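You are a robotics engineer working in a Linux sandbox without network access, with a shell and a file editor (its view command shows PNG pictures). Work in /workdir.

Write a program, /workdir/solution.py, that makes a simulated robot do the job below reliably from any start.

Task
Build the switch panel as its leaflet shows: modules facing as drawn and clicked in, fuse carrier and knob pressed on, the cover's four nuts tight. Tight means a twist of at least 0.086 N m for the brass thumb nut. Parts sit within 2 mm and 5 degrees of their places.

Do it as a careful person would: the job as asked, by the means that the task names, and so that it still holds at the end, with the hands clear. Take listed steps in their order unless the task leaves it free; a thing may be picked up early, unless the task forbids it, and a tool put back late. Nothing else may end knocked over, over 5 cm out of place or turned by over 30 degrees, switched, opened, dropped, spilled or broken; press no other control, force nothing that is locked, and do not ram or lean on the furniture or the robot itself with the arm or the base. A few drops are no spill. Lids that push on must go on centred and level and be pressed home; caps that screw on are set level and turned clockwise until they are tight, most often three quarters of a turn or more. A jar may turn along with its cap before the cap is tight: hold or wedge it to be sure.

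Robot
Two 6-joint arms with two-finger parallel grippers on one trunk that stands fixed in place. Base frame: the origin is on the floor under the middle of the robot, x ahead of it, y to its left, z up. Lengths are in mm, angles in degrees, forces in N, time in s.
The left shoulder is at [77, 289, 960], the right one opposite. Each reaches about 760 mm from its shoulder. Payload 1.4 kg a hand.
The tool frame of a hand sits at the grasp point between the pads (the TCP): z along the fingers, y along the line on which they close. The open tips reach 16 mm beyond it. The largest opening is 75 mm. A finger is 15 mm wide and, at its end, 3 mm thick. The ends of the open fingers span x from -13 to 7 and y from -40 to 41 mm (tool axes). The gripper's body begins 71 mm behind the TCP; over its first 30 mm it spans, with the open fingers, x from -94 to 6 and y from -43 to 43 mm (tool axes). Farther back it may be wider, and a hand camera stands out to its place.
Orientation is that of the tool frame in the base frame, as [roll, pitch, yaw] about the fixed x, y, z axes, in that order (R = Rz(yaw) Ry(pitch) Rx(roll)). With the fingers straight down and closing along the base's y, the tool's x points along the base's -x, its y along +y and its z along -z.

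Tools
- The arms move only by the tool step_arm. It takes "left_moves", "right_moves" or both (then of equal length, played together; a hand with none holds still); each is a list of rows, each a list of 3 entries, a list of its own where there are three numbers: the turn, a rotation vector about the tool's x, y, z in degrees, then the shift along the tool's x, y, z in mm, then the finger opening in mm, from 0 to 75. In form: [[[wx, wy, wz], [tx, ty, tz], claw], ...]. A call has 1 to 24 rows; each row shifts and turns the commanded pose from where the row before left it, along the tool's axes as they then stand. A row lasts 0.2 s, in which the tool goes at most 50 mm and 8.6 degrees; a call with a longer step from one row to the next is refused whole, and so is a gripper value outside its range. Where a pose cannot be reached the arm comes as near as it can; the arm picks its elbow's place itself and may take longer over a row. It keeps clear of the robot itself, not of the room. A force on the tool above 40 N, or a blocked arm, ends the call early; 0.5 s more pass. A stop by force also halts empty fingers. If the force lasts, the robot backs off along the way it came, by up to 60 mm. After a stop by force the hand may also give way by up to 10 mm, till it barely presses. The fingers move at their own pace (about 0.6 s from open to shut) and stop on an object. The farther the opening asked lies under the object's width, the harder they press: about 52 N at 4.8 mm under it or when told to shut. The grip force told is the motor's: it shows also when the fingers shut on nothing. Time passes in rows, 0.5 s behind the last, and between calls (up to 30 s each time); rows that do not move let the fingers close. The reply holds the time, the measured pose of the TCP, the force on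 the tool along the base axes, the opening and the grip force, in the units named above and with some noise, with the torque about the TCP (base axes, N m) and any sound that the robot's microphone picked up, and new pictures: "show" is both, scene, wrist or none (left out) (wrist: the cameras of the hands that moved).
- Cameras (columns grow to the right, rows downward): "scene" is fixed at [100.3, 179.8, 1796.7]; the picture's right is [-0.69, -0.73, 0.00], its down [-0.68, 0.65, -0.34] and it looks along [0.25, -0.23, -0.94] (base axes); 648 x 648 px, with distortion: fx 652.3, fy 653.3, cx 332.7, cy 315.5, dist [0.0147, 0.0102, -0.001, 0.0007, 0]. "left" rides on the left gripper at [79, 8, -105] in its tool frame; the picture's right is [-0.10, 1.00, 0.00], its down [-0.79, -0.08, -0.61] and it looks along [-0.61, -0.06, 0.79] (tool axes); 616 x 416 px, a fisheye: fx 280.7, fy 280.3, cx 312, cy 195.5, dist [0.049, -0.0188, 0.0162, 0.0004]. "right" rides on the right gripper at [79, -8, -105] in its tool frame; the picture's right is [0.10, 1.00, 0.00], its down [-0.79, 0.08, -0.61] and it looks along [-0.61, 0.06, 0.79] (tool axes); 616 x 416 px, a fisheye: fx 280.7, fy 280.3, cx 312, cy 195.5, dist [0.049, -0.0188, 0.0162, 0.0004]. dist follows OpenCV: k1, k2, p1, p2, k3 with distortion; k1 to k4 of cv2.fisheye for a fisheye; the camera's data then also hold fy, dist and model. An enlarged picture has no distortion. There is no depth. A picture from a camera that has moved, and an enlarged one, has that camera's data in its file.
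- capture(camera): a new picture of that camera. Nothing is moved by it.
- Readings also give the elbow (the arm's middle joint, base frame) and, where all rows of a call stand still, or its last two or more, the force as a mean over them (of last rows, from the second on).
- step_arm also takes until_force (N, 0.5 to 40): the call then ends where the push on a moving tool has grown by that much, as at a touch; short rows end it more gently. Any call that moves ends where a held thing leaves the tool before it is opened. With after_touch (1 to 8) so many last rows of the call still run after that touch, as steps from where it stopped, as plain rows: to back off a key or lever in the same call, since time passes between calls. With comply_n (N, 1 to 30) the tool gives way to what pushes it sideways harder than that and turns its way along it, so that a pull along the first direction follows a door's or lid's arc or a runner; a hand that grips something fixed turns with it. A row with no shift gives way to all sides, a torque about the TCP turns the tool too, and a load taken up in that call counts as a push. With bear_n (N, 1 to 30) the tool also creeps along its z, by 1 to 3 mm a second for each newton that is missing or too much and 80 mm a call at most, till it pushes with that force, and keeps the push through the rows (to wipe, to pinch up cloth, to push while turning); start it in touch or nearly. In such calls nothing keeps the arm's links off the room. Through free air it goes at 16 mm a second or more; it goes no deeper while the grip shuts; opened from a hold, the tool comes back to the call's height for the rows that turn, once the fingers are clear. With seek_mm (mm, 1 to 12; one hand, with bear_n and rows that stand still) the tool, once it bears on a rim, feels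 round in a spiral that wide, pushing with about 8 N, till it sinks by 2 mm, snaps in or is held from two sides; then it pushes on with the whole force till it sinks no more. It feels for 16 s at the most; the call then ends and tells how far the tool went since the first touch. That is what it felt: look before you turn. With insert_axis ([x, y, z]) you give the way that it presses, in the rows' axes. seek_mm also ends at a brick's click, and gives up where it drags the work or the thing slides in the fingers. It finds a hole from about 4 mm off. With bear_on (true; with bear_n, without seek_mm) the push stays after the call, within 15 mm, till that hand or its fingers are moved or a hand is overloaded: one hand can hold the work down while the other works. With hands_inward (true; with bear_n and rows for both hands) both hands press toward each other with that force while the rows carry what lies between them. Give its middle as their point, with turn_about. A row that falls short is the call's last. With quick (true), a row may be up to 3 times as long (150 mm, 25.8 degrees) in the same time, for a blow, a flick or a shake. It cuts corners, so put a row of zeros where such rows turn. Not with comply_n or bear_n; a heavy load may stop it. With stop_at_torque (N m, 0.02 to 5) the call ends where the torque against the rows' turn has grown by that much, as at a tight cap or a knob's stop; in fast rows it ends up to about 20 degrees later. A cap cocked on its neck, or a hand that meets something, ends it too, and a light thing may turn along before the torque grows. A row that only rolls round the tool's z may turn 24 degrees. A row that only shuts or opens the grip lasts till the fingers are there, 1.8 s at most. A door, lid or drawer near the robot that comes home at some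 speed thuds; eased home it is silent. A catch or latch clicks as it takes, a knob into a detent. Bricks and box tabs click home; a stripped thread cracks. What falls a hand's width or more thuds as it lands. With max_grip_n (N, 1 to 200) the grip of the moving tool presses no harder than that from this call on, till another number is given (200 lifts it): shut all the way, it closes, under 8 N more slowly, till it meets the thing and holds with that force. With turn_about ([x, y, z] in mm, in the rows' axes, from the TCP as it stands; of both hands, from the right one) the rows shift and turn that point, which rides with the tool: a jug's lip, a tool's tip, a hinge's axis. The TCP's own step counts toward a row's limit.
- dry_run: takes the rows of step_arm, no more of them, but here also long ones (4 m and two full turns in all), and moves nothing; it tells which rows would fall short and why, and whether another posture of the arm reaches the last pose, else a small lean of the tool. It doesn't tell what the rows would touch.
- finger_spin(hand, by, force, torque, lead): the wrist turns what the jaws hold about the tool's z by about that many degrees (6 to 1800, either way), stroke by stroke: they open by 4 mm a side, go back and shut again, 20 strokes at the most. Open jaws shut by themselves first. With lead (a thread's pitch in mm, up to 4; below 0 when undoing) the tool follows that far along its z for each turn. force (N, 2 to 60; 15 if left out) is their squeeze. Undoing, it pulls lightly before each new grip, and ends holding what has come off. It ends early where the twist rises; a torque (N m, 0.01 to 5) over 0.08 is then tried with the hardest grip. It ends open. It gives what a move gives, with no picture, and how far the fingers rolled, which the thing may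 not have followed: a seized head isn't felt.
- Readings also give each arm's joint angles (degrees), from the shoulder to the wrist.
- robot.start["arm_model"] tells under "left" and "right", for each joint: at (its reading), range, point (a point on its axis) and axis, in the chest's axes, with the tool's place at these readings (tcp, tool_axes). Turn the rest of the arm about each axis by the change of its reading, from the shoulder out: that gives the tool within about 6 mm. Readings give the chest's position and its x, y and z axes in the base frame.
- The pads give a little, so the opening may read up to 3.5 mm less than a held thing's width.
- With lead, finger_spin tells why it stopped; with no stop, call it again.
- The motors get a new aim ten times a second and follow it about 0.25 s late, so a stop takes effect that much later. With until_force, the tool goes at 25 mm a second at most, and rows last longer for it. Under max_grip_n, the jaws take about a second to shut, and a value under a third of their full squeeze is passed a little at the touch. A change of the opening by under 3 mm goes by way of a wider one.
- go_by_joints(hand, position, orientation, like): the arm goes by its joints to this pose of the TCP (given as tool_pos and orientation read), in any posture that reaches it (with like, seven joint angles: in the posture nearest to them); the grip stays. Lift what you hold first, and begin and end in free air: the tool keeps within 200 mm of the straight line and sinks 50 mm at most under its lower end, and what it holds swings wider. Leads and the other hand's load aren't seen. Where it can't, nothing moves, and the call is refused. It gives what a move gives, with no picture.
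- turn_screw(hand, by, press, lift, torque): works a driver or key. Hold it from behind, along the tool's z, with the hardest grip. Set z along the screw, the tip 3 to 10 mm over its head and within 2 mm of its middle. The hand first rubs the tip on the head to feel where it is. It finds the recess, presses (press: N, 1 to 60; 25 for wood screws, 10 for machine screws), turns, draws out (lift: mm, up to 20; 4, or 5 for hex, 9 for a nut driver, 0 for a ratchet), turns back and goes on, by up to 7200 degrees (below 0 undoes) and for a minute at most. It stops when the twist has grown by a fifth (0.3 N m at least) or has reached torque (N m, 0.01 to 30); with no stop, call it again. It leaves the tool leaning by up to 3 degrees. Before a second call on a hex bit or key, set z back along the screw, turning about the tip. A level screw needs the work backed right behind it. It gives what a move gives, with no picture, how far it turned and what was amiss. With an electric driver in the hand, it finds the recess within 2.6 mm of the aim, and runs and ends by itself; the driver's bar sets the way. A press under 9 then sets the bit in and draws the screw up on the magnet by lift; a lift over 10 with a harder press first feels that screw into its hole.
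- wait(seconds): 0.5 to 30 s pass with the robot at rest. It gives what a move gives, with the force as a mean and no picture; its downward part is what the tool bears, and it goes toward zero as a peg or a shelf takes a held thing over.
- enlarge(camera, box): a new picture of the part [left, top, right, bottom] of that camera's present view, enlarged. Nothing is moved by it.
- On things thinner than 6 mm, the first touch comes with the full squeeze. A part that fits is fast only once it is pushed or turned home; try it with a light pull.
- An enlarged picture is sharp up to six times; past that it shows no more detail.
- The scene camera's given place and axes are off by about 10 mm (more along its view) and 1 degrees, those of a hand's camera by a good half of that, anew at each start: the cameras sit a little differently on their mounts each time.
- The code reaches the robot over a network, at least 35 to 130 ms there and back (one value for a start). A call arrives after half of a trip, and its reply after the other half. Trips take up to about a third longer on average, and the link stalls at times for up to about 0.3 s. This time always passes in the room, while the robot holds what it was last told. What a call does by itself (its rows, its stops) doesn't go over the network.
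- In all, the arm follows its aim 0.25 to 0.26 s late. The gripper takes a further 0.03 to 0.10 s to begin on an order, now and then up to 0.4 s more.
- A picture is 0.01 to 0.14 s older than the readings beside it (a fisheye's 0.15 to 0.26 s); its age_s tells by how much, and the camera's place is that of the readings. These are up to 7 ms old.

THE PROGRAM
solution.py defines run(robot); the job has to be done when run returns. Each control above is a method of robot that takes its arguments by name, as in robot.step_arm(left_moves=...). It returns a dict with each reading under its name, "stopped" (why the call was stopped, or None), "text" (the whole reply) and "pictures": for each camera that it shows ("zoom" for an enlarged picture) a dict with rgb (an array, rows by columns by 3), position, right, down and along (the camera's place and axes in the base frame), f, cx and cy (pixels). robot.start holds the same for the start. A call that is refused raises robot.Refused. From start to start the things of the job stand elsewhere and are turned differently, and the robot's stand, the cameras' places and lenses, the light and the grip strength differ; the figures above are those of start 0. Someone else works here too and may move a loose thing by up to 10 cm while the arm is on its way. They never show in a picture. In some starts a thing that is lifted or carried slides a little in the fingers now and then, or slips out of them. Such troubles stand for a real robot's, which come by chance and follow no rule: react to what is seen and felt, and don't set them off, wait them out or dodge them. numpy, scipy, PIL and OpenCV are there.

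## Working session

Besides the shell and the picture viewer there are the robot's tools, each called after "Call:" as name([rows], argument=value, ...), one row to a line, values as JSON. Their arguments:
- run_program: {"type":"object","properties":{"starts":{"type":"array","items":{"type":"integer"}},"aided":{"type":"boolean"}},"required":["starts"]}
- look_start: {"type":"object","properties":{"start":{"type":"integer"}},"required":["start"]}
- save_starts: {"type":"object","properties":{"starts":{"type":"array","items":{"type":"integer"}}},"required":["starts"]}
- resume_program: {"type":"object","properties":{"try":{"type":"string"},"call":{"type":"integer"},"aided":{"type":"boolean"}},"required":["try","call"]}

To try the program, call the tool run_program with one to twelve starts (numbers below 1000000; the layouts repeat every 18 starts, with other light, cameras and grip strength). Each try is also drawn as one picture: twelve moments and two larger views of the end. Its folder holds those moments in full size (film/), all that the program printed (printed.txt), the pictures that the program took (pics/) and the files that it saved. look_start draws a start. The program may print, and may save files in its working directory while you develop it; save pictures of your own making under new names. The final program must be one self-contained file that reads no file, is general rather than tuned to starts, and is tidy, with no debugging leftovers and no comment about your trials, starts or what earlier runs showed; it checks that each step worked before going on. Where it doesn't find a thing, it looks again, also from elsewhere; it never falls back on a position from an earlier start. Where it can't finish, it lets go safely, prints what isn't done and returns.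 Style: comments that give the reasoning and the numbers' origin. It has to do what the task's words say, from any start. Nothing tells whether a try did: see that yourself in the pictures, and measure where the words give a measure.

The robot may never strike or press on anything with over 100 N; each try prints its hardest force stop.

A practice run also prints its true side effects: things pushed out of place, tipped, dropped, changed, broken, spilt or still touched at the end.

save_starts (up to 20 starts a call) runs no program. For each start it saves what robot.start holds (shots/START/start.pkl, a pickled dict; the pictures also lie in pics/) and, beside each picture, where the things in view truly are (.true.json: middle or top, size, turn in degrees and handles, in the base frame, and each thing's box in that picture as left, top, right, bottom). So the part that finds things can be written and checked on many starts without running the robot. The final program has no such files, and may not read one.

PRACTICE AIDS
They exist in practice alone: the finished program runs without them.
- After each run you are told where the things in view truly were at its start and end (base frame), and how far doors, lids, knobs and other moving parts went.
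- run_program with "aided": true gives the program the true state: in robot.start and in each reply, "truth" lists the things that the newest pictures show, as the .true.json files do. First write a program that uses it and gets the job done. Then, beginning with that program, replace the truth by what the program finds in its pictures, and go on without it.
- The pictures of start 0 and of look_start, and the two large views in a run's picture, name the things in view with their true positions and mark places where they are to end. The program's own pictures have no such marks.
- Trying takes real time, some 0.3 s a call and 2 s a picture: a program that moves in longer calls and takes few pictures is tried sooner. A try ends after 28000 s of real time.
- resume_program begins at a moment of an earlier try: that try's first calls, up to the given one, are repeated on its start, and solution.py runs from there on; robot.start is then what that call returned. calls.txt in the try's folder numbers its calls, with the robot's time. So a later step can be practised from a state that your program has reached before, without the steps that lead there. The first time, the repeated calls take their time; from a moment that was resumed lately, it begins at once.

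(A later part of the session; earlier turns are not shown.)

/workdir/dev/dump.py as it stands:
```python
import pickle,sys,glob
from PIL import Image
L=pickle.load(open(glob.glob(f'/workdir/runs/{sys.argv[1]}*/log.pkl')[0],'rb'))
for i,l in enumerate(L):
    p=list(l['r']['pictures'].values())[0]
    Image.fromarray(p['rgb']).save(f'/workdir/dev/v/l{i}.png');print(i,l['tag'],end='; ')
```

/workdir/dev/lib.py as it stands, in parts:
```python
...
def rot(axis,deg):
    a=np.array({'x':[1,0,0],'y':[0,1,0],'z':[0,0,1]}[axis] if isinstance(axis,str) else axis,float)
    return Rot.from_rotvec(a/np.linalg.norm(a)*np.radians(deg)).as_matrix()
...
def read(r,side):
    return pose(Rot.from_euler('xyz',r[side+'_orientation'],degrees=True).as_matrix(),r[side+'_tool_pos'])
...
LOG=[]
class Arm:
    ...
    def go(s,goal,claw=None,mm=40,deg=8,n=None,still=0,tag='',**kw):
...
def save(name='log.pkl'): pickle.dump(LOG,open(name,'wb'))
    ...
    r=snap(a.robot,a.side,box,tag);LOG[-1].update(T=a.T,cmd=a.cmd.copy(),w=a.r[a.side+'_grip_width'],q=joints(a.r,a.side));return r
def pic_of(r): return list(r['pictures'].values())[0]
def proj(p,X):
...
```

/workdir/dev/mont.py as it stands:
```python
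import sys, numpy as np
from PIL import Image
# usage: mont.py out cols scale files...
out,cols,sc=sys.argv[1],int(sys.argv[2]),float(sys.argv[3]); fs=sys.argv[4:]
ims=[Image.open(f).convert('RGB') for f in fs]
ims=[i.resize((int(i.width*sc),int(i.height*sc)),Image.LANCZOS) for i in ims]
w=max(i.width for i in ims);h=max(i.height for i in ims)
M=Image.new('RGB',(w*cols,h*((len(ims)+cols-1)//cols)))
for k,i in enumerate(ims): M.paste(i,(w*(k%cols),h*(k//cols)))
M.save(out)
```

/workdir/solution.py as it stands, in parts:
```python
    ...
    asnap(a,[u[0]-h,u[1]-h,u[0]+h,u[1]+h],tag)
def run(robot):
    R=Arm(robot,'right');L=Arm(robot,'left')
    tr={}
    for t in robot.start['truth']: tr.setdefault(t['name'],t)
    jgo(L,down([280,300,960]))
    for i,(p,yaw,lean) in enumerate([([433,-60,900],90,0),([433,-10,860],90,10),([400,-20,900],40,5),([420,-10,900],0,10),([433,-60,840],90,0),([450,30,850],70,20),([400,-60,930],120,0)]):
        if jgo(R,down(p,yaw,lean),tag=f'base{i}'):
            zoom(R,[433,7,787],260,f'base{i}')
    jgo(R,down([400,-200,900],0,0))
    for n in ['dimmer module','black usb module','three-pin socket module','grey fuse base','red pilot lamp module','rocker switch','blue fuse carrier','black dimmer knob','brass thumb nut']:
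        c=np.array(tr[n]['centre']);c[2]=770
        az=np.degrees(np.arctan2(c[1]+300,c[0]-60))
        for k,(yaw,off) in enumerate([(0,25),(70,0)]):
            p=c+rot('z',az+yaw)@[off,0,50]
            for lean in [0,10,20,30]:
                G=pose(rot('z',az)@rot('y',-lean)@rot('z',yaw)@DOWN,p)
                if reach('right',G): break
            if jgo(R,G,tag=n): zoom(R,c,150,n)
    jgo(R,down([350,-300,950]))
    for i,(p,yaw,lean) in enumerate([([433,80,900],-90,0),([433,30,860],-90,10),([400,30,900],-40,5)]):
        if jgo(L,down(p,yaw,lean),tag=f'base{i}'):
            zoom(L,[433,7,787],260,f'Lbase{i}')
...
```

Call:
run_program(starts=[16], aided=true)

```text
start 16: the program crashed; ended at 55 s after 41 calls; force stops 0; side effects: none; picture: runs/006_start16/film.png
truly, at the start (base frame, mm): yellow switch panel base middle [433.0, 7.0, 770.0], turned -92.0 degrees; brown cover plate middle [480.0, 323.0, 754.0], turned 0.0 degrees; grey fuse base middle [313.0, -422.0, 755.0], turned -74.0 degrees; red pilot lamp module middle [307.0, -347.0, 756.0], turned -62.0 degrees; rocker switch middle [481.0, -358.0, 758.0], turned 179.0 degrees; rocker switch middle [382.0, -294.0, 758.0], turned 102.0 degrees; rocker switch middle [464.0, -426.0, 758.0], turned 73.0 degrees; rocker switch middle [537.0, -295.0, 758.0], turned 121.0 degrees; dimmer module middle [402.0, -188.0, 760.0], turned -107.0 degrees; black usb module middle [303.0, -140.0, 755.0], turned 175.0 degrees; three-pin socket module middle [330.0, -229.0, 755.0], turned 11.0 degrees; three-pin socket module middle [543.0, -412.0, 755.0], turned 4.0 degrees; three-pin socket module middle [450.0, -290.0, 755.0], turned -97.0 degrees; blue fuse carrier middle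 [594.0, -333.0, 751.0], turned -104.0 degrees; black dimmer knob middle [524.0, -213.0, 747.0], turned -59.0 degrees; brass thumb nut middle [296.0, -72.0, 747.0], turned 121.0 degrees
truly, at the end (base frame, mm): yellow switch panel base middle [433.0, 7.0, 770.0], turned -92.0 degrees; brown cover plate middle [480.0, 323.0, 754.0], turned 0.0 degrees; grey fuse base middle [313.0, -422.0, 755.0], turned -74.0 degrees; red pilot lamp module middle [307.0, -347.0, 756.0], turned -62.0 degrees; rocker switch middle [481.0, -358.0, 758.0], turned 179.0 degrees; rocker switch middle [382.0, -294.0, 758.0], turned 102.0 degrees; rocker switch middle [464.0, -426.0, 758.0], turned 73.0 degrees; rocker switch middle [537.0, -295.0, 758.0], turned 121.0 degrees; dimmer module middle [470.0, -188.0, 760.0], turned -110.0 degrees; black usb module middle [303.0, -140.0, 755.0], turned 175.0 degrees; three-pin socket module middle [330.0, -229.0, 755.0], turned 11.0 degrees; three-pin socket module middle [543.0, -412.0, 755.0], turned 4.0 degrees; three-pin socket module middle [450.0, -290.0, 755.0], turned -97.0 degrees; blue fuse carrier middle [594.0, -333.0, 751.0], turned -104.0 degrees; black dimmer knob middle [524.0, -213.0, 747.0], turned -59.0 degrees; brass thumb nut middle [296.0, -72.0, 747.0], turned 121.0 degrees
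 89.7 -62.5] F=[2.6, 1.2, -0.2] w=74.9 g=0.1 None
black usb module t=28.5 right p=[ 322.3 -127.5  814.8] err=[-1.58 -1.25 -5.2 ] rot=[-0.2   1.19  0.93] q=[ 33.2  29.5 106.8  44.8  89.5  -1.1] F=[3.5, 1.9, -0.9] w=74.9 g=0.0 None
black usb module t=31.1 right p=[ 301.5 -141.1  816. ] err=[-1.5 -1.1 -4. ] rot=[-0.6   1.3  -1.47] q=[ 40.7  20.4 120.2  40.7  89.6 -61.1] F=[2.5, 1.1, -0.6] w=74.9 g=0.0 None
three-pin socket module t=34.3 right p=[ 352.3 -223.1  821.5] err=[-1.88 -0.46  1.5 ] rot=[ 0.26 -0.55  1.37] q=[ 14.9  25.  111.6  42.8  89.9  -1.3] F=[-3.5, -0.7, -0.2] w=74.9 g=0.2 None
three-pin socket module t=36.9 right p=[ 329.1 -230.4  816.5] err=[-0.9 -1.4 -3.5] rot=[-0.28  1.14 -1.44] q=[ 22.3  18.2 123.4  39.7  89.8 -61. ] F=[2.0, 1.0, -1.6] w=74.9 g=0.0 None
grey fuse base t=40.6 right p=[ 334.2 -433.   820.9] err=[-1.32 -0.14  0.9 ] rot=[-0.48 -0.32  1.04] q=[-25.6  25.7 110.8  42.9  90.3  -0.9] F=[-2.6, 1.4, 1.0] w=74.9 g=0.0 None
grey fuse base t=43.2 right p=[ 311.1 -423.8  816.7] err=[-1.9 -1.8 -3.3] rot=[ 0.17  1.13 -1.56] q=[-18.2  18.4 122.9  39.8  90.1 -61. ] F=[2.5, -1.4, -0.8] w=74.9 g=0.1 None
red pilot lamp module t=45.5 right p=[ 330.4 -353.2  821.5] err=[-1.16 -1.53  1.5 ] rot=[-0.09 -0.49  0.97] q=[-11.   20.2 118.7  40.6  90.   -1.2] F=[-2.6, 0.8, -0.8] w=74.9 g=0.0 None
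red pilot lamp module t=48.1 right p=[ 306.1 -346.   817.6] err=[-0.9  1.  -2.4] rot=[ 0.02  0.81 -1.43] q=[ -1.9  12.7 130.4  37.7  90.  -59.7] F=[2.5, -0.7, -0.7] w=74.9 g=0.0 None
rocker switch t=50.7 right p=[ 508.2 -358.   825.5] err=[2.43 3.41 5.5 ] rot=[-0.11 -0.89  1.44] q=[-7.3 57.5 54.4 67.3 90.  -0.9] F=[-6.6, 0.6, -0.2] w=74.9 g=0.1 None
rocker switch t=53.4 right p=[ 478.4 -359.9  810.9] err=[-2.6 -1.9 -9.1] rot=[ 0.1   1.65 -1.46] q=[ -2.8  46.7  78.2  56.9  90.  -63.5] F=[4.7, -0.5, -1.0] w=74.9 g=0.1 None
Traceback (most recent call last):
  File "solution.py", line 29, in run
    if jgo(R,G,tag=n): zoom(R,c,150,n)
       ~~~^^^^^^^^^^^
  File "/workdir/dev/lib.py", line 85, in jgo
    if a.r['stopped']: raise RuntimeError(a.r['stopped'])
                       ^^^^^^^^^^^^^^^^^^^^^^^^^^^^^^^^^^
RuntimeError: stopped in row 7 (right hand): the arm was blocked (forearm on something outside); the commanded pose is now the measured one
```

```bash
cd /workdir; ls runs/006_start16/film; head -20 runs/006_start16/printed.txt | cut -c1-200; python3 dev/mont.py dev/v/a.png 2 1 runs/006_start16/film/1[01]_*.png
```

```text
00_0s.png
01_6s.png
02_11s.png
03_11s.png
04_18s.png
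05_24s.png
06_31s.png
07_37s.png
08_43s.png
09_43s.png
10_51s.png
11_55s.png
 t=2.6 left p=[280.5 301.6 960.3] err=[0.5 1.6 0.3] rot=[0.59 1.   0.59] q=[ -0.1  -0.5 109.8  71.8  90.5   0.6] F=[1.9, -0.5, 1.1] w=75.0 g=0.0 None
base0 t=5.8 right p=[427.7 -62.6 903.7] err=[-5.3 -2.6  3.7] rot=[ 0.21  0.7  -0.9 ] q=[ 37.2  47.   55.8  77.6  89.4 -51.9] F=[-4.5, -2.8, -1.0] w=74.9 g=0.0 None
base1 t=7.0 right p=[436.1 -11.7 871.1] err=[ 3.1 -1.7 11.1] rot=[-0.09 -1.18  0.29] q=[ 39.1  49.   58.7  65.2  83.  -50.9] F=[-0.4, -0.6, 0.5] w=74.9 g=0.1 None
base2 t=9.2 right p=[397.3 -23.8 884.3] err=[ -2.7  -3.8 -15.7] rot=[-0.81  2.19  0.65] q=[39.1 48.  58.  71.2 89.2 -1.5] F=[0.0, -0.3, -1.3] w=74.9 g=0.1 None
base3 t=11.2 right p=[411.3 -11.8 884.3] err=[ -8.7  -1.8 -15.7] rot=[-1.32  2.68  1.4 ] q=[38.1 47.9 57.7 69.2 95.4 36.3] F=[0.8, 1.0, -0.9] w=74.9 g=0.0 None
base4 t=14.4 right p=[433.8 -55.9 851.6] err=[ 0.8  4.1 11.6] rot=[ 0.59 -1.5  -0.81] q=[ 37.8  48.4  65.2  64.9  90.5 -51.4] F=[0.7, 0.6, 1.9] w=74.9 g=0.0 None
base5 t=16.0 right p=[450.2  23.4 857. ] err=[ 0.2 -6.6  7. ] rot=[-0.63 -0.57  0.33] q=[ 39.   49.7  61.3  51.8  80.6 -30. ] F=[-3.7, -3.5, -0.7] w=74.9 g=0.1 None
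base6 t=18.2 right p=[402.  -58.4 922.5] err=[ 2.   1.6 -7.5] rot=[ 0.24  0.59 -1.3 ] q=[ 40.9  36.   70.   74.2  89.4 -77.8] F=[3.5, 3.2, 0.9] w=74.9 g=0.0 None
 t=22.3 right p=[ 399.  -199.2  893.7] err=[-1.   0.8 -6.3] rot=[-0.01  1.2   1.3 ] q=[14.8 30.8 85.4 65.1 89.7 13.5] F=[4.3, 1.6, 0.3] w=74.9 g=0.1 None
dimmer module t=23.6 right p=[ 421.9 -181.4  821.7] err=[-3.86 -1.18  1.7 ] rot=[ 0.11  0.66 -1.43] q=[17.9 41.3 85.  54.3 89.7  1.2] F=[-3.1, -1.1, -0.8] w=74.9 g=0.0 None
dimmer module t=26.3 right p=[ 399.1 -188.9  812.2] err=[-2.9 -0.9 -7.8] rot=[-0.34  1.42 -1.34] q=[ 24.3  33.2 101.3  47.   89.7 -62.5] F=[2.6, 1.2, -0.2] w=74.9 g=0.1 None
black usb module t=28.5 right p=[ 322.3 -127.5  814.8] err=[-1.58 -1.25 -5.2 ] rot=[-0.2   1.19  0.93] q=[ 33.2  29.5 106.8  44.8  89.5  -1.1] F=[3.5, 1.9, -0.9] w=74.9 g=0.0 None
black usb module t=31.1 right p=[ 301.5 -141.1  816. ] err=[-1.5 -1.1 -4. ] rot=[-0.6   1.3  -1.47] q=[ 40.7  20.4 120.2  40.7  89.6 -61.1] F=[2.5, 1.1, -0.6] w=74.9 g=0.0 None
three-pin socket module t=34.3 right p=[ 352.3 -223.1  821.5] err=[-1.88 -0.46  1.5 ] rot=[ 0.26 -0.55  1.37] q=[ 14.9  25.  111.6  42.8  89.9  -1.3] F=[-3.5, -0.7, -0.2] w=74.9 g=0.2 None
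three-pin socket module t=36.9 right p=[ 329.1 -230.4  816.5] err=[-0.9 -1.4 -3.5] rot=[-0.28  1.14 -1.44] q=[ 22.3  18.2 123.4  39.7  89.8 -61. ] F=[2.0, 1.0, -1.6] w=74.9 g=0.0 None
grey fuse base t=40.6 right p=[ 334.2 -433.   820.9] err=[-1.32 -0.14  0.9 ] rot=[-0.48 -0.32  1.04] q=[-25.6  25.7 110.8  42.9  90.3  -0.9] F=[-2.6, 1.4, 1.0] w=74.9 g=0.0 None
grey fuse base t=43.2 right p=[ 311.1 -423.8  816.7] err=[-1.9 -1.8 -3.3] rot=[ 0.17  1.13 -1.56] q=[-18.2  18.4 122.9  39.8  90.1 -61. ] F=[2.5, -1.4, -0.8] w=74.9 g=0.1 None
red pilot lamp module t=45.5 right p=[ 330.4 -353.2  821.5] err=[-1.16 -1.53  1.5 ] rot=[-0.09 -0.49  0.97] q=[-11.   20.2 118.7  40.6  90.   -1.2] F=[-2.6, 0.8, -0.8] w=74.9 g=0.0 None
red pilot lamp module t=48.1 right p=[ 306.1 -346.   817.6] err=[-0.9  1.  -2.4] rot=[ 0.02  0.81 -1.43] q=[ -1.9  12.7 130.4  37.7  90.  -59.7] F=[2.5, -0.7, -0.7] w=74.9 g=0.0 None
rocker switch t=50.7 right p=[ 508.2 -358.   825.5] err=[2.43 3.41 5.5 ] rot=[-0.11 -0.89  1.44] q=[-7.3 57.5 54.4 67.3 90.  -0.9] F=[-6.6, 0.6, -0.2] w=74.9 g=0.1 None
```

View /workdir/dev/v/a.png

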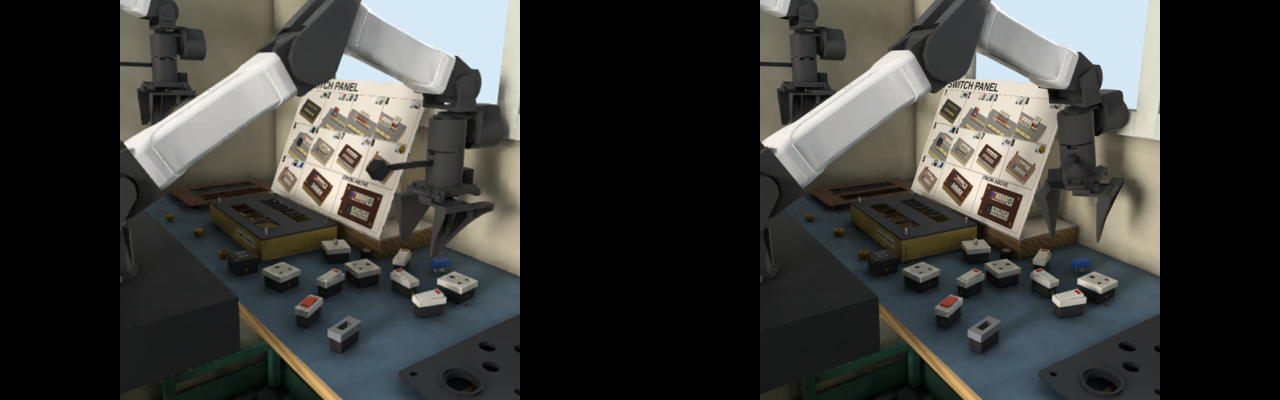

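```bash
cd /workdir/dev; cat >> lib.py <<'E'
import cv2
def proj(p,X):
    R=np.array([p['right'],p['down'],p['along']]);c=(np.atleast_2d(X)-p['position'])@R.T
    if p.get('model')=='fisheye':
        r=np.hypot(c[:,0],c[:,1])+1e-9;th=np.arctan2(r,c[:,2]);k=p['dist']
        td=th*(1+k[0]*th**2+k[1]*th**4+k[2]*th**6+k[3]*th**8)
        return np.c_[p['f']*td*c[:,0]/r+p['cx'],p['fy']*td*c[:,1]/r+p['cy']]
    x,y=c[:,0]/c[:,2],c[:,1]/c[:,2]
    if p.get('model')=='radial':
        k=p['dist'];r2=x*x+y*y;s=1+k[0]*r2+k[1]*r2*r2
        x,y=x*s+2*k[2]*x*y+k[3]*(r2+2*x*x),y*s+k[2]*(r2+2*y*y)+2*k[3]*x*y
    u=np.c_[p['f']*x+p['cx'],p.get('fy',p['f'])*y+p['cy']];u[c[:,2]<=0]=-1e4
    return u
def rectify(p,x0,x1,y0,y1,z,s=1.0):
    xs=np.arange(x1,x0,-s);ys=np.arange(y1,y0,-s)
    X,Y=np.meshgrid(xs,ys,indexing='ij')
    u=proj(p,np.c_[X.ravel(),Y.ravel(),np.full(X.size,z)]).astype(np.float32).reshape(*X.shape,2)
    return cv2.remap(p['rgb'],u[...,0],u[...,1],cv2.INTER_LINEAR)
E
cat > t.py <<'E'
from lib import *
from PIL import Image
ims=[]
for s in [2,3,7,11,14,15]:
    d=pickle.load(open(f'../shots/{s}/start.pkl','rb'))
    im=rectify(d['pictures']['scene'],150,900,-700,650,740,1.5).copy()
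    for x in range(200,900,100):
        cv2.line(im,(0,int((900-x)/1.5)),(2000,int((900-x)/1.5)),(255,255,0),1);cv2.putText(im,str(x),(0,int((900-x)/1.5)),0,.4,(0,255,0))
    for y in range(-600,650,100):
        cv2.line(im,(int((650-y)/1.5),0),(int((650-y)/1.5),2000),(255,255,0),1);cv2.putText(im,str(y),(int((650-y)/1.5),12),0,.4,(0,255,0))
    cv2.putText(im,str(s),(20,480),0,1,(0,255,0))
    ims.append(im)
Image.fromarray(np.vstack([np.hstack(ims[i:i+2]) for i in (0,2,4)])).save('v/a.png')
E
python3 t.py
```

```text
(no output)
```

View /workdir/dev/v/a.png

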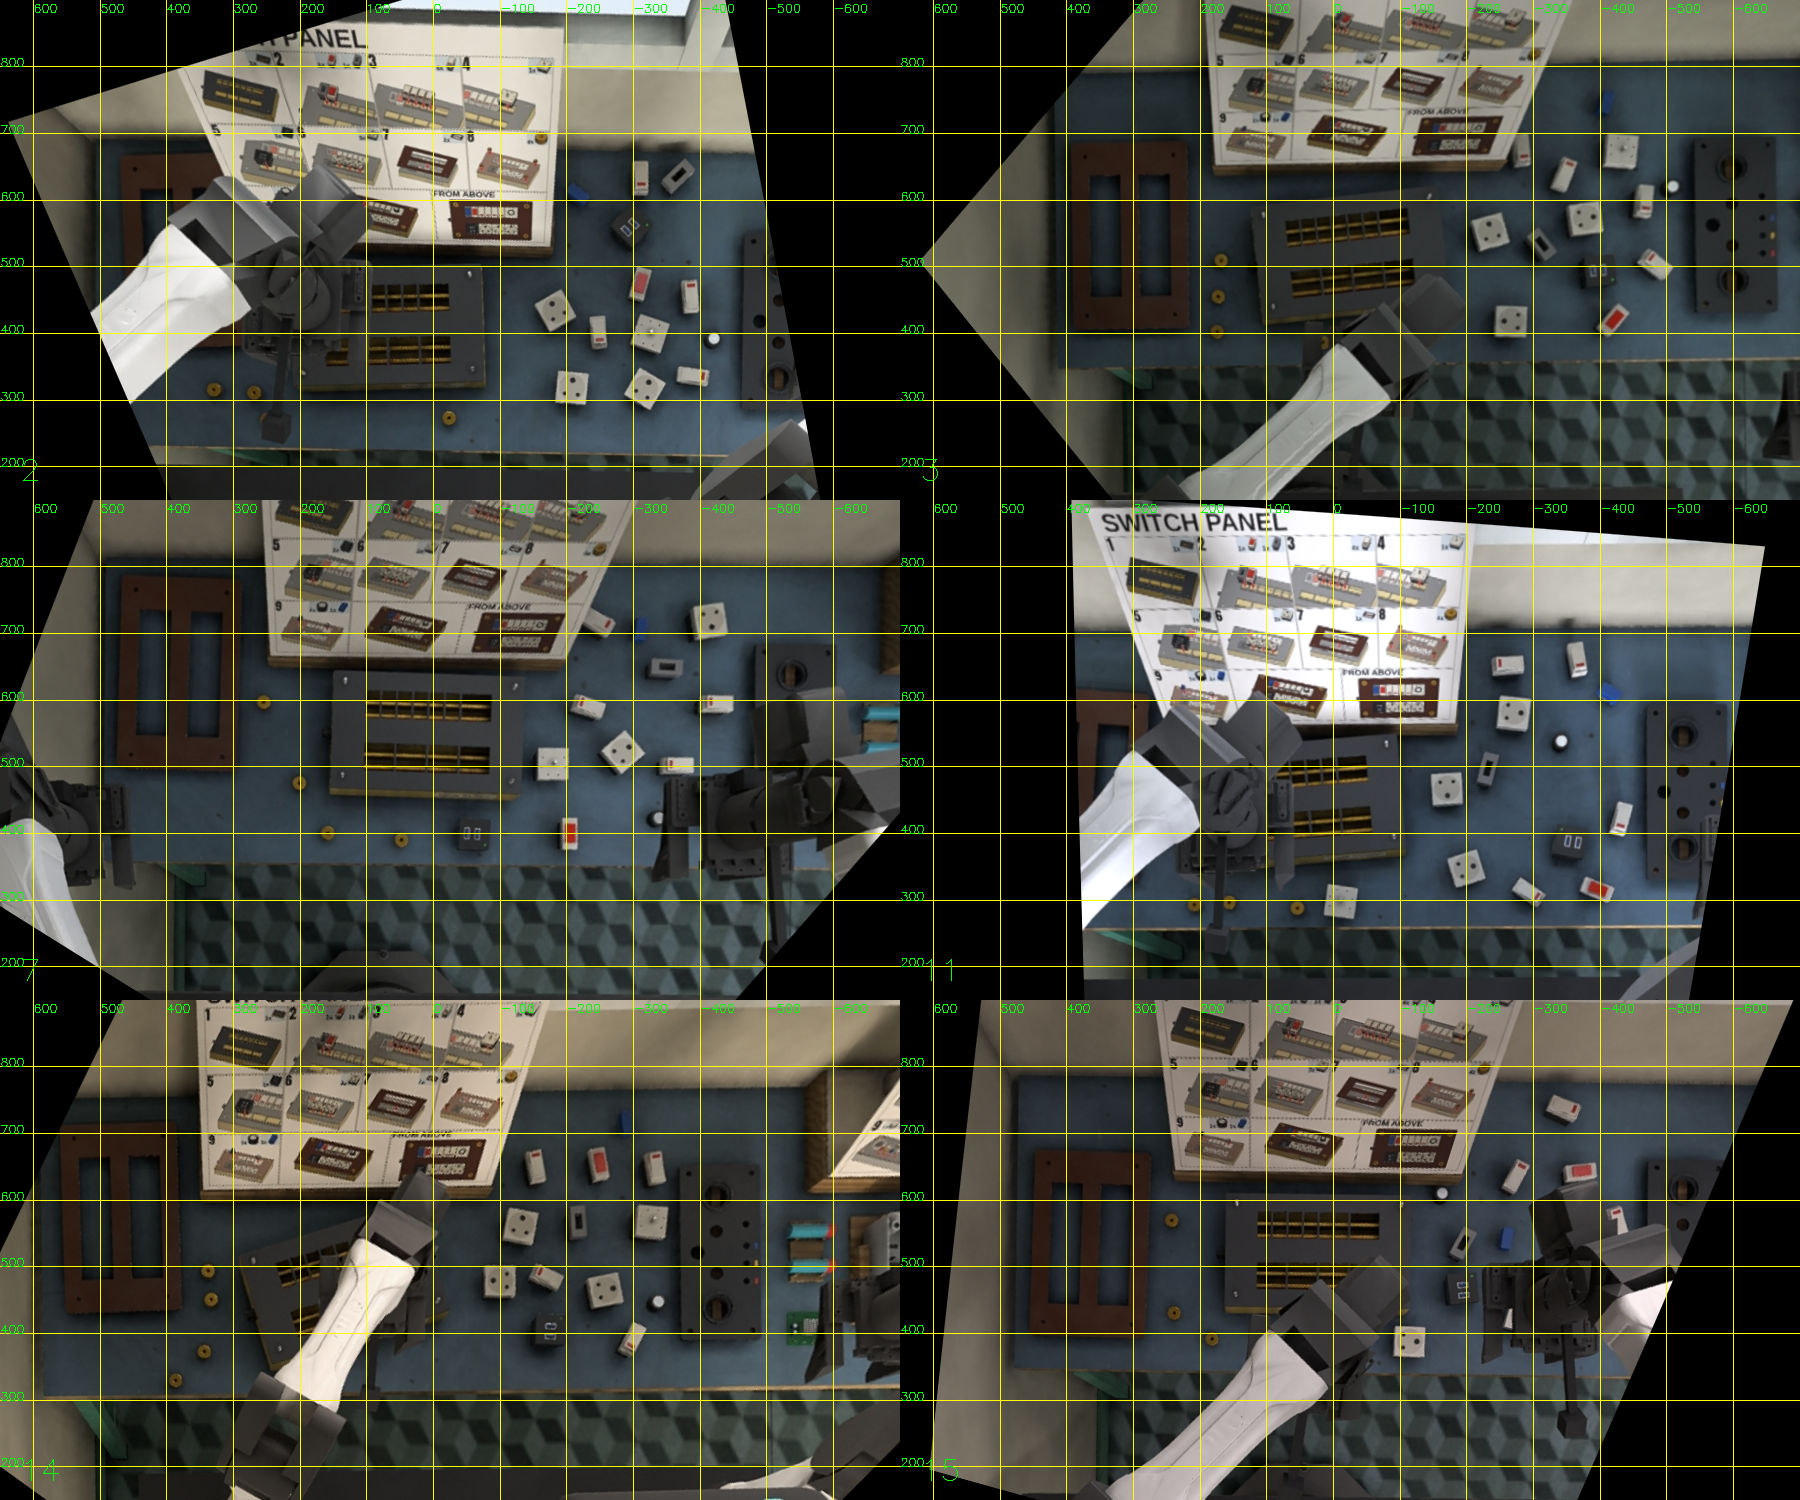

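```bash
cd /workdir
python3 - <<'E'
s=open('solution.py').read()
s=s.replace("def run(robot):","def run(robot):\n    try: go(robot)\n    finally: save()\ndef go(robot):")
s=s.replace("""        c=np.array(tr[n]['centre']);c[2]=770
""","""        c=np.array(tr[n]['centre']);c[2]=770
        for t in LOG[-1]['r']['truth']:
            if t['name']==n and 'dimmer module'==n: c[:2]=t['centre'][:2]
""")
s=s.replace("p=c+rot('z',az+yaw)@[off,0,50]","p=c+rot('z',az+yaw)@[off,0,50];p[0]=min(p[0],500)")
open('solution.py','w').write(s)
E
```

```text
(no output)
```

Call:
run_program(starts=[16], aided=true)

```text
start 16: the program ran to its end; ended at 102 s after 84 calls; force stops 0; side effects: none; picture: runs/007_start16/film.png
truly, at the start (base frame, mm): yellow switch panel base middle [433.0, 7.0, 770.0], turned -92.0 degrees; brown cover plate middle [480.0, 323.0, 754.0], turned 0.0 degrees; grey fuse base middle [313.0, -422.0, 755.0], turned -74.0 degrees; red pilot lamp module middle [307.0, -347.0, 756.0], turned -62.0 degrees; rocker switch middle [481.0, -358.0, 758.0], turned 179.0 degrees; rocker switch middle [382.0, -294.0, 758.0], turned 102.0 degrees; rocker switch middle [464.0, -426.0, 758.0], turned 73.0 degrees; rocker switch middle [537.0, -295.0, 758.0], turned 121.0 degrees; dimmer module middle [402.0, -188.0, 760.0], turned -107.0 degrees; black usb module middle [303.0, -140.0, 755.0], turned 175.0 degrees; three-pin socket module middle [330.0, -229.0, 755.0], turned 11.0 degrees; three-pin socket module middle [543.0, -412.0, 755.0], turned 4.0 degrees; three-pin socket module middle [450.0, -290.0, 755.0], turned -97.0 degrees; blue fuse carrier middle [594.0, -333.0, 751.0], turned -104.0 degrees; black dimmer knob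 middle [524.0, -213.0, 747.0], turned -59.0 degrees; brass thumb nut middle [296.0, -72.0, 747.0], turned 121.0 degrees
truly, at the end (base frame, mm): yellow switch panel base middle [433.0, 7.0, 770.0], turned -92.0 degrees; brown cover plate middle [480.0, 323.0, 754.0], turned 0.0 degrees; grey fuse base middle [313.0, -422.0, 755.0], turned -74.0 degrees; red pilot lamp module middle [307.0, -347.0, 756.0], turned -62.0 degrees; rocker switch middle [481.0, -358.0, 758.0], turned 179.0 degrees; rocker switch middle [382.0, -294.0, 758.0], turned 102.0 degrees; rocker switch middle [464.0, -426.0, 758.0], turned 73.0 degrees; rocker switch middle [537.0, -295.0, 758.0], turned 121.0 degrees; dimmer module middle [402.0, -188.0, 760.0], turned -107.0 degrees; black usb module middle [303.0, -140.0, 755.0], turned 175.0 degrees; three-pin socket module middle [330.0, -229.0, 755.0], turned 11.0 degrees; three-pin socket module middle [543.0, -412.0, 755.0], turned 4.0 degrees; three-pin socket module middle [450.0, -290.0, 755.0], turned -97.0 degrees; blue fuse carrier middle [594.0, -333.0, 751.0], turned -104.0 degrees; black dimmer knob middle [524.0, -213.0, 747.0], turned -59.0 degrees; brass thumb nut middle [296.0, -72.0, 747.0], turned 121.0 degrees
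left p=[432.1  81.8 905. ] err=[-0.9  1.8  5. ] rot=[-0.49 -0.8   0.9 ] q=[ 35.1  42.9  62.6  73.6  90.  -53.9] F=[-4.3, 2.8, -1.0] w=75.0 g=0.1 None
base1 t=76.7 left p=[434.   32.8 870.8] err=[ 1.   2.8 10.8] rot=[-0.   -1.08 -0.21] q=[ 37.2  44.9  66.   62.2  82.7 -52.7] F=[0.5, -0.3, 1.6] w=75.0 g=0.0 None
base2 t=79.0 left p=[399.9  32.7 892.9] err=[-0.1  2.7 -7.1] rot=[-0.14  0.91 -0.56] q=[38.1 44.9 61.4 69.4 89.1 -2.4] F=[-0.7, 2.0, -1.4] w=75.0 g=0.0 None
cov0 t=81.4 left p=[480.8 298.8 905.8] err=[ 0.8 -1.2  5.8] rot=[-0.05 -1.04  0.9 ] q=[  2.   44.8  59.   75.1  90.  -17.2] F=[-5.0, 0.1, -0.7] w=75.0 g=0.1 None
cov1 t=82.8 left p=[481.3 318.4 871.6] err=[ 1.3 -1.6 11.6] rot=[ 0.09 -1.1  -1.2 ] q=[-2.1 46.2 64.4 68.3 90.1 -3.4] F=[0.1, -0.5, 1.4] w=75.0 g=0.1 None
cov2 t=84.2 left p=[393.8 319.8 833.8] err=[-6.2 -0.2 -6.2] rot=[0.19 2.5  0.05] q=[ -3.2  19.9 114.9  32.7  89.5  -3.2] F=[2.7, 0.3, -0.5] w=75.0 g=0.1 None
cov3 t=86.2 left p=[481.4 281.7 884.4] err=[1.4 1.7 4.4] rot=[-0.46 -1.16 -0.71] q=[-1.4 43.  67.1 68.8 89.5 38. ] F=[-5.1, 0.5, -0.4] w=75.0 g=0.1 None
 t=88.3 left p=[349.5 279.6 898.6] err=[-0.5 -0.4 -1.4] rot=[-0.31  1.1   1.4 ] q=[  3.1  17.1 103.8  60.1  89.6   4.5] F=[2.7, -0.6, 0.1] w=75.0 g=0.1 None
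 t=89.8 left p=[349.4 279.9 898.6] err=[-0.6 -0.1 -1.4] rot=[-0.31  1.1   0.9 ] q=[  3.1  17.1 103.8  60.1  89.6   4. ] F=[2.0, 0.2, -0.4] w=75.0 g=0.0 None
 t=91.6 left p=[349.4 280.  898.5] err=[-0.6  0.  -1.5] rot=[-0.21  1.1   0.9 ] q=[  3.2  17.1 103.9  60.1  89.7   4. ] F=[1.6, 0.9, 0.1] w=44.8 g=0.1 None
 t=93.4 left p=[350.3 280.  898. ] err=[ 0.3  0.  -2. ] rot=[-0.3  0.8  0.7] q=[  3.2  17.  104.   59.8  89.7   3.9] F=[2.4, 0.0, 0.8] w=19.8 g=0.1 None
 t=95.2 left p=[350.  279.9 898. ] err=[ 0.  -0.1 -2. ] rot=[-0.31  0.9   0.8 ] q=[  3.2  17.  104.   59.8  89.7   3.9] F=[2.7, 0.2, 0.9] w=0.3 g=43.1 None
 t=96.8 right p=[ 349.  -301.2  944.1] err=[-1.  -1.2 -5.9] rot=[-0.31  1.3   0.9 ] q=[ 0.  15.  96.  70.3 90.3 -0.9] F=[0.5, -0.9, -1.3] w=74.9 g=0.1 None
 t=98.7 right p=[ 349.4 -301.3  944.5] err=[-0.6 -1.3 -5.5] rot=[-0.31  1.2   0.9 ] q=[ 0.1 14.9 96.  70.3 90.3 -0.9] F=[-0.2, -0.5, 0.0] w=44.8 g=0.0 None
 t=100.5 right p=[ 349.6 -301.5  944.5] err=[-0.4 -1.5 -5.5] rot=[-0.31  1.2   0.8 ] q=[ 0.  14.9 96.  70.3 90.3 -0.7] F=[3.1, 0.1, -1.2] w=20.2 g=0.1 None
 t=102.3 right p=[ 349.7 -301.1  945.1] err=[-0.3 -1.1 -4.9] rot=[-0.31  1.    0.8 ] q=[ 0.1 14.8 96.  70.3 90.3 -0.8] F=[1.6, 0.1, -0.2] w=0.1 g=42.7 None
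```

```bash
cd /workdir; python3 dev/dump.py 007; cd dev/v; python3 ../mont.py a.png 4 0.78 l{7,8,9,10,11,12,13,14,15,16,17,18,19,21,23,24}.png
```

```text
0 base0; 1 base1; 2 base2; 3 base3; 4 base4; 5 base5; 6 base6; 7 dimmer module; 8 dimmer module; 9 black usb module; 10 black usb module; 11 three-pin socket module; 12 three-pin socket module; 13 grey fuse base; 14 grey fuse base; 15 red pilot lamp module; 16 red pilot lamp module; 17 rocker switch; 18 rocker switch; 19 blue fuse carrier; 20 blue fuse carrier; 21 black dimmer knob; 22 black dimmer knob; 23 brass thumb nut; 24 brass thumb nut; 25 Lbase0; 26 Lbase1; 27 Lbase2; 28 cov0; 29 cov1; 30 cov2; 31 cov3; 32 fingleft75; 33 fingleft45; 34 fingleft20; 35 fingleft0; 36 fingright75; 37 fingright45; 38 fingright20; 39 fingright0; 
```

View /workdir/dev/v/a.png

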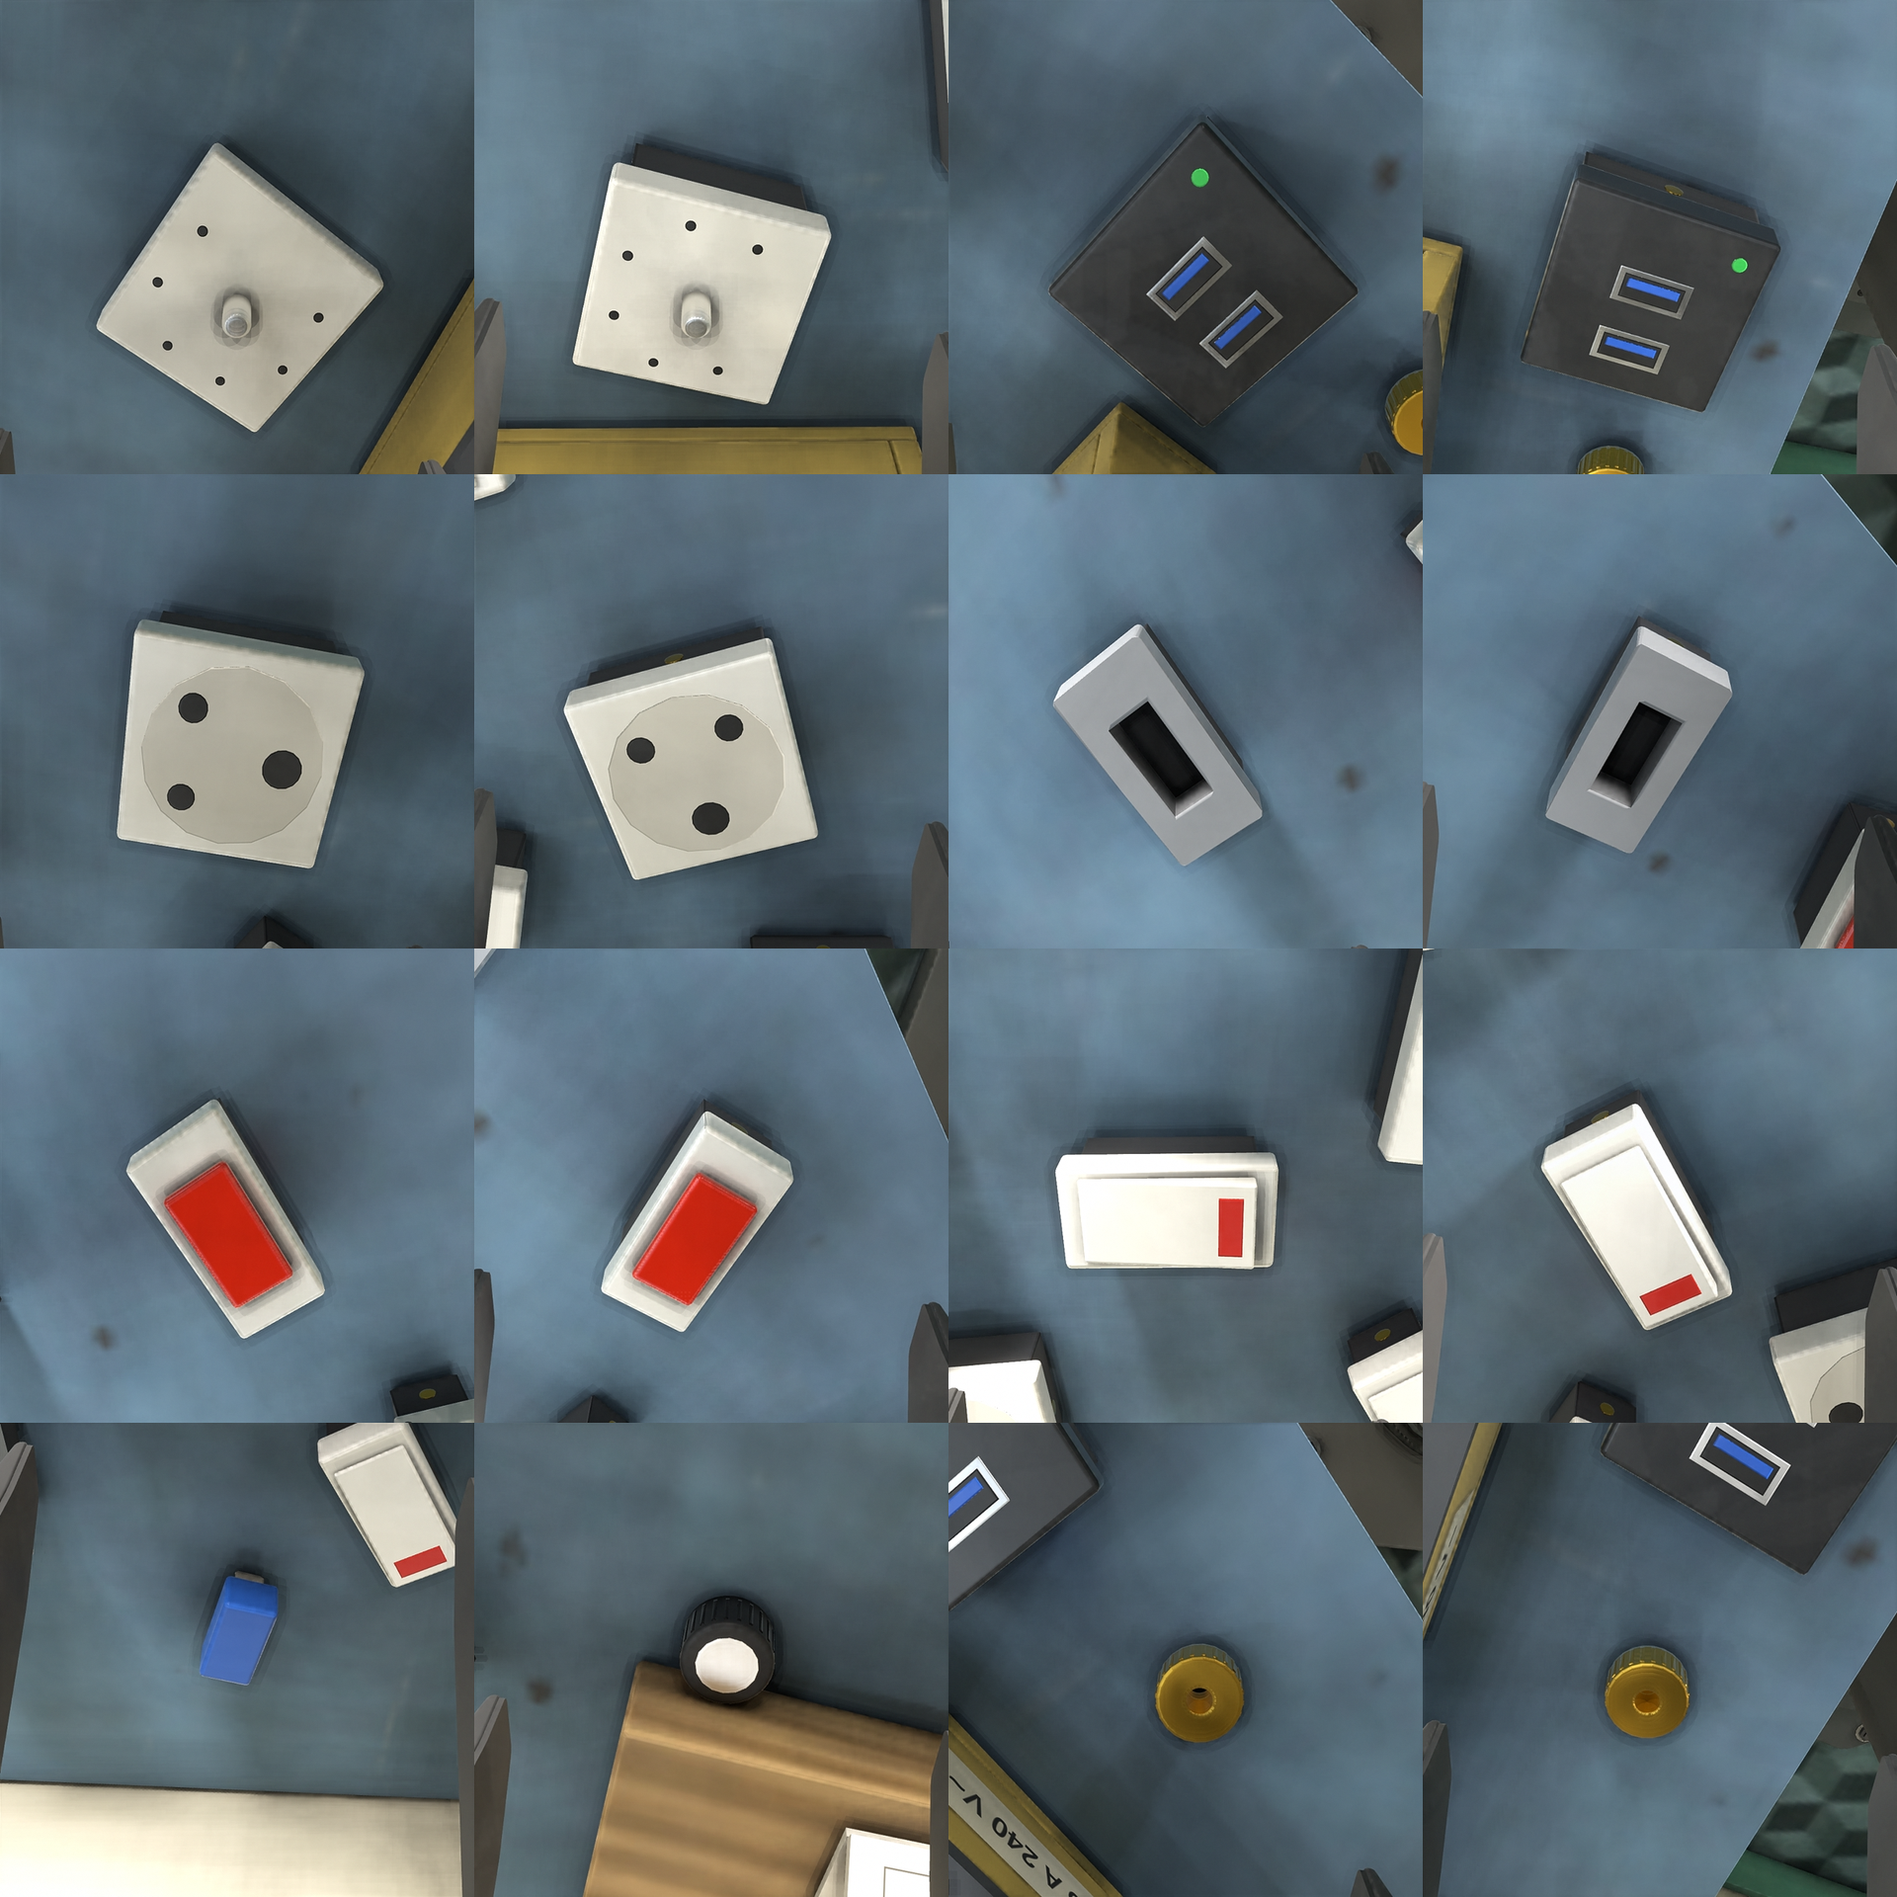

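```bash
cd /workdir/dev; cat > t.py <<'E'
from lib import *
from PIL import Image
L=pickle.load(open('../runs/007_start16/log.pkl','rb'))
ims=[]
for i,z,b in [(0,787,(320,560,-170,190)),(25,787,(320,560,-170,190)),(28,756,(300,660,200,440))]:
    im=rectify(pic_of(L[i]['r']),*b,z,0.4).copy()
    if i==28: im=np.rot90(im).copy()
    ims.append(im)
ims.append(np.zeros_like(ims[0]))
Image.fromarray(np.vstack([np.hstack(ims[:2]),np.hstack(ims[2:])])).save('v/a.png')
E
python3 t.py; cd v; python3 ../mont.py b.png 4 0.78 l{32,33,34,35,36,37,38,39}.png
```

```text
(no output)
```

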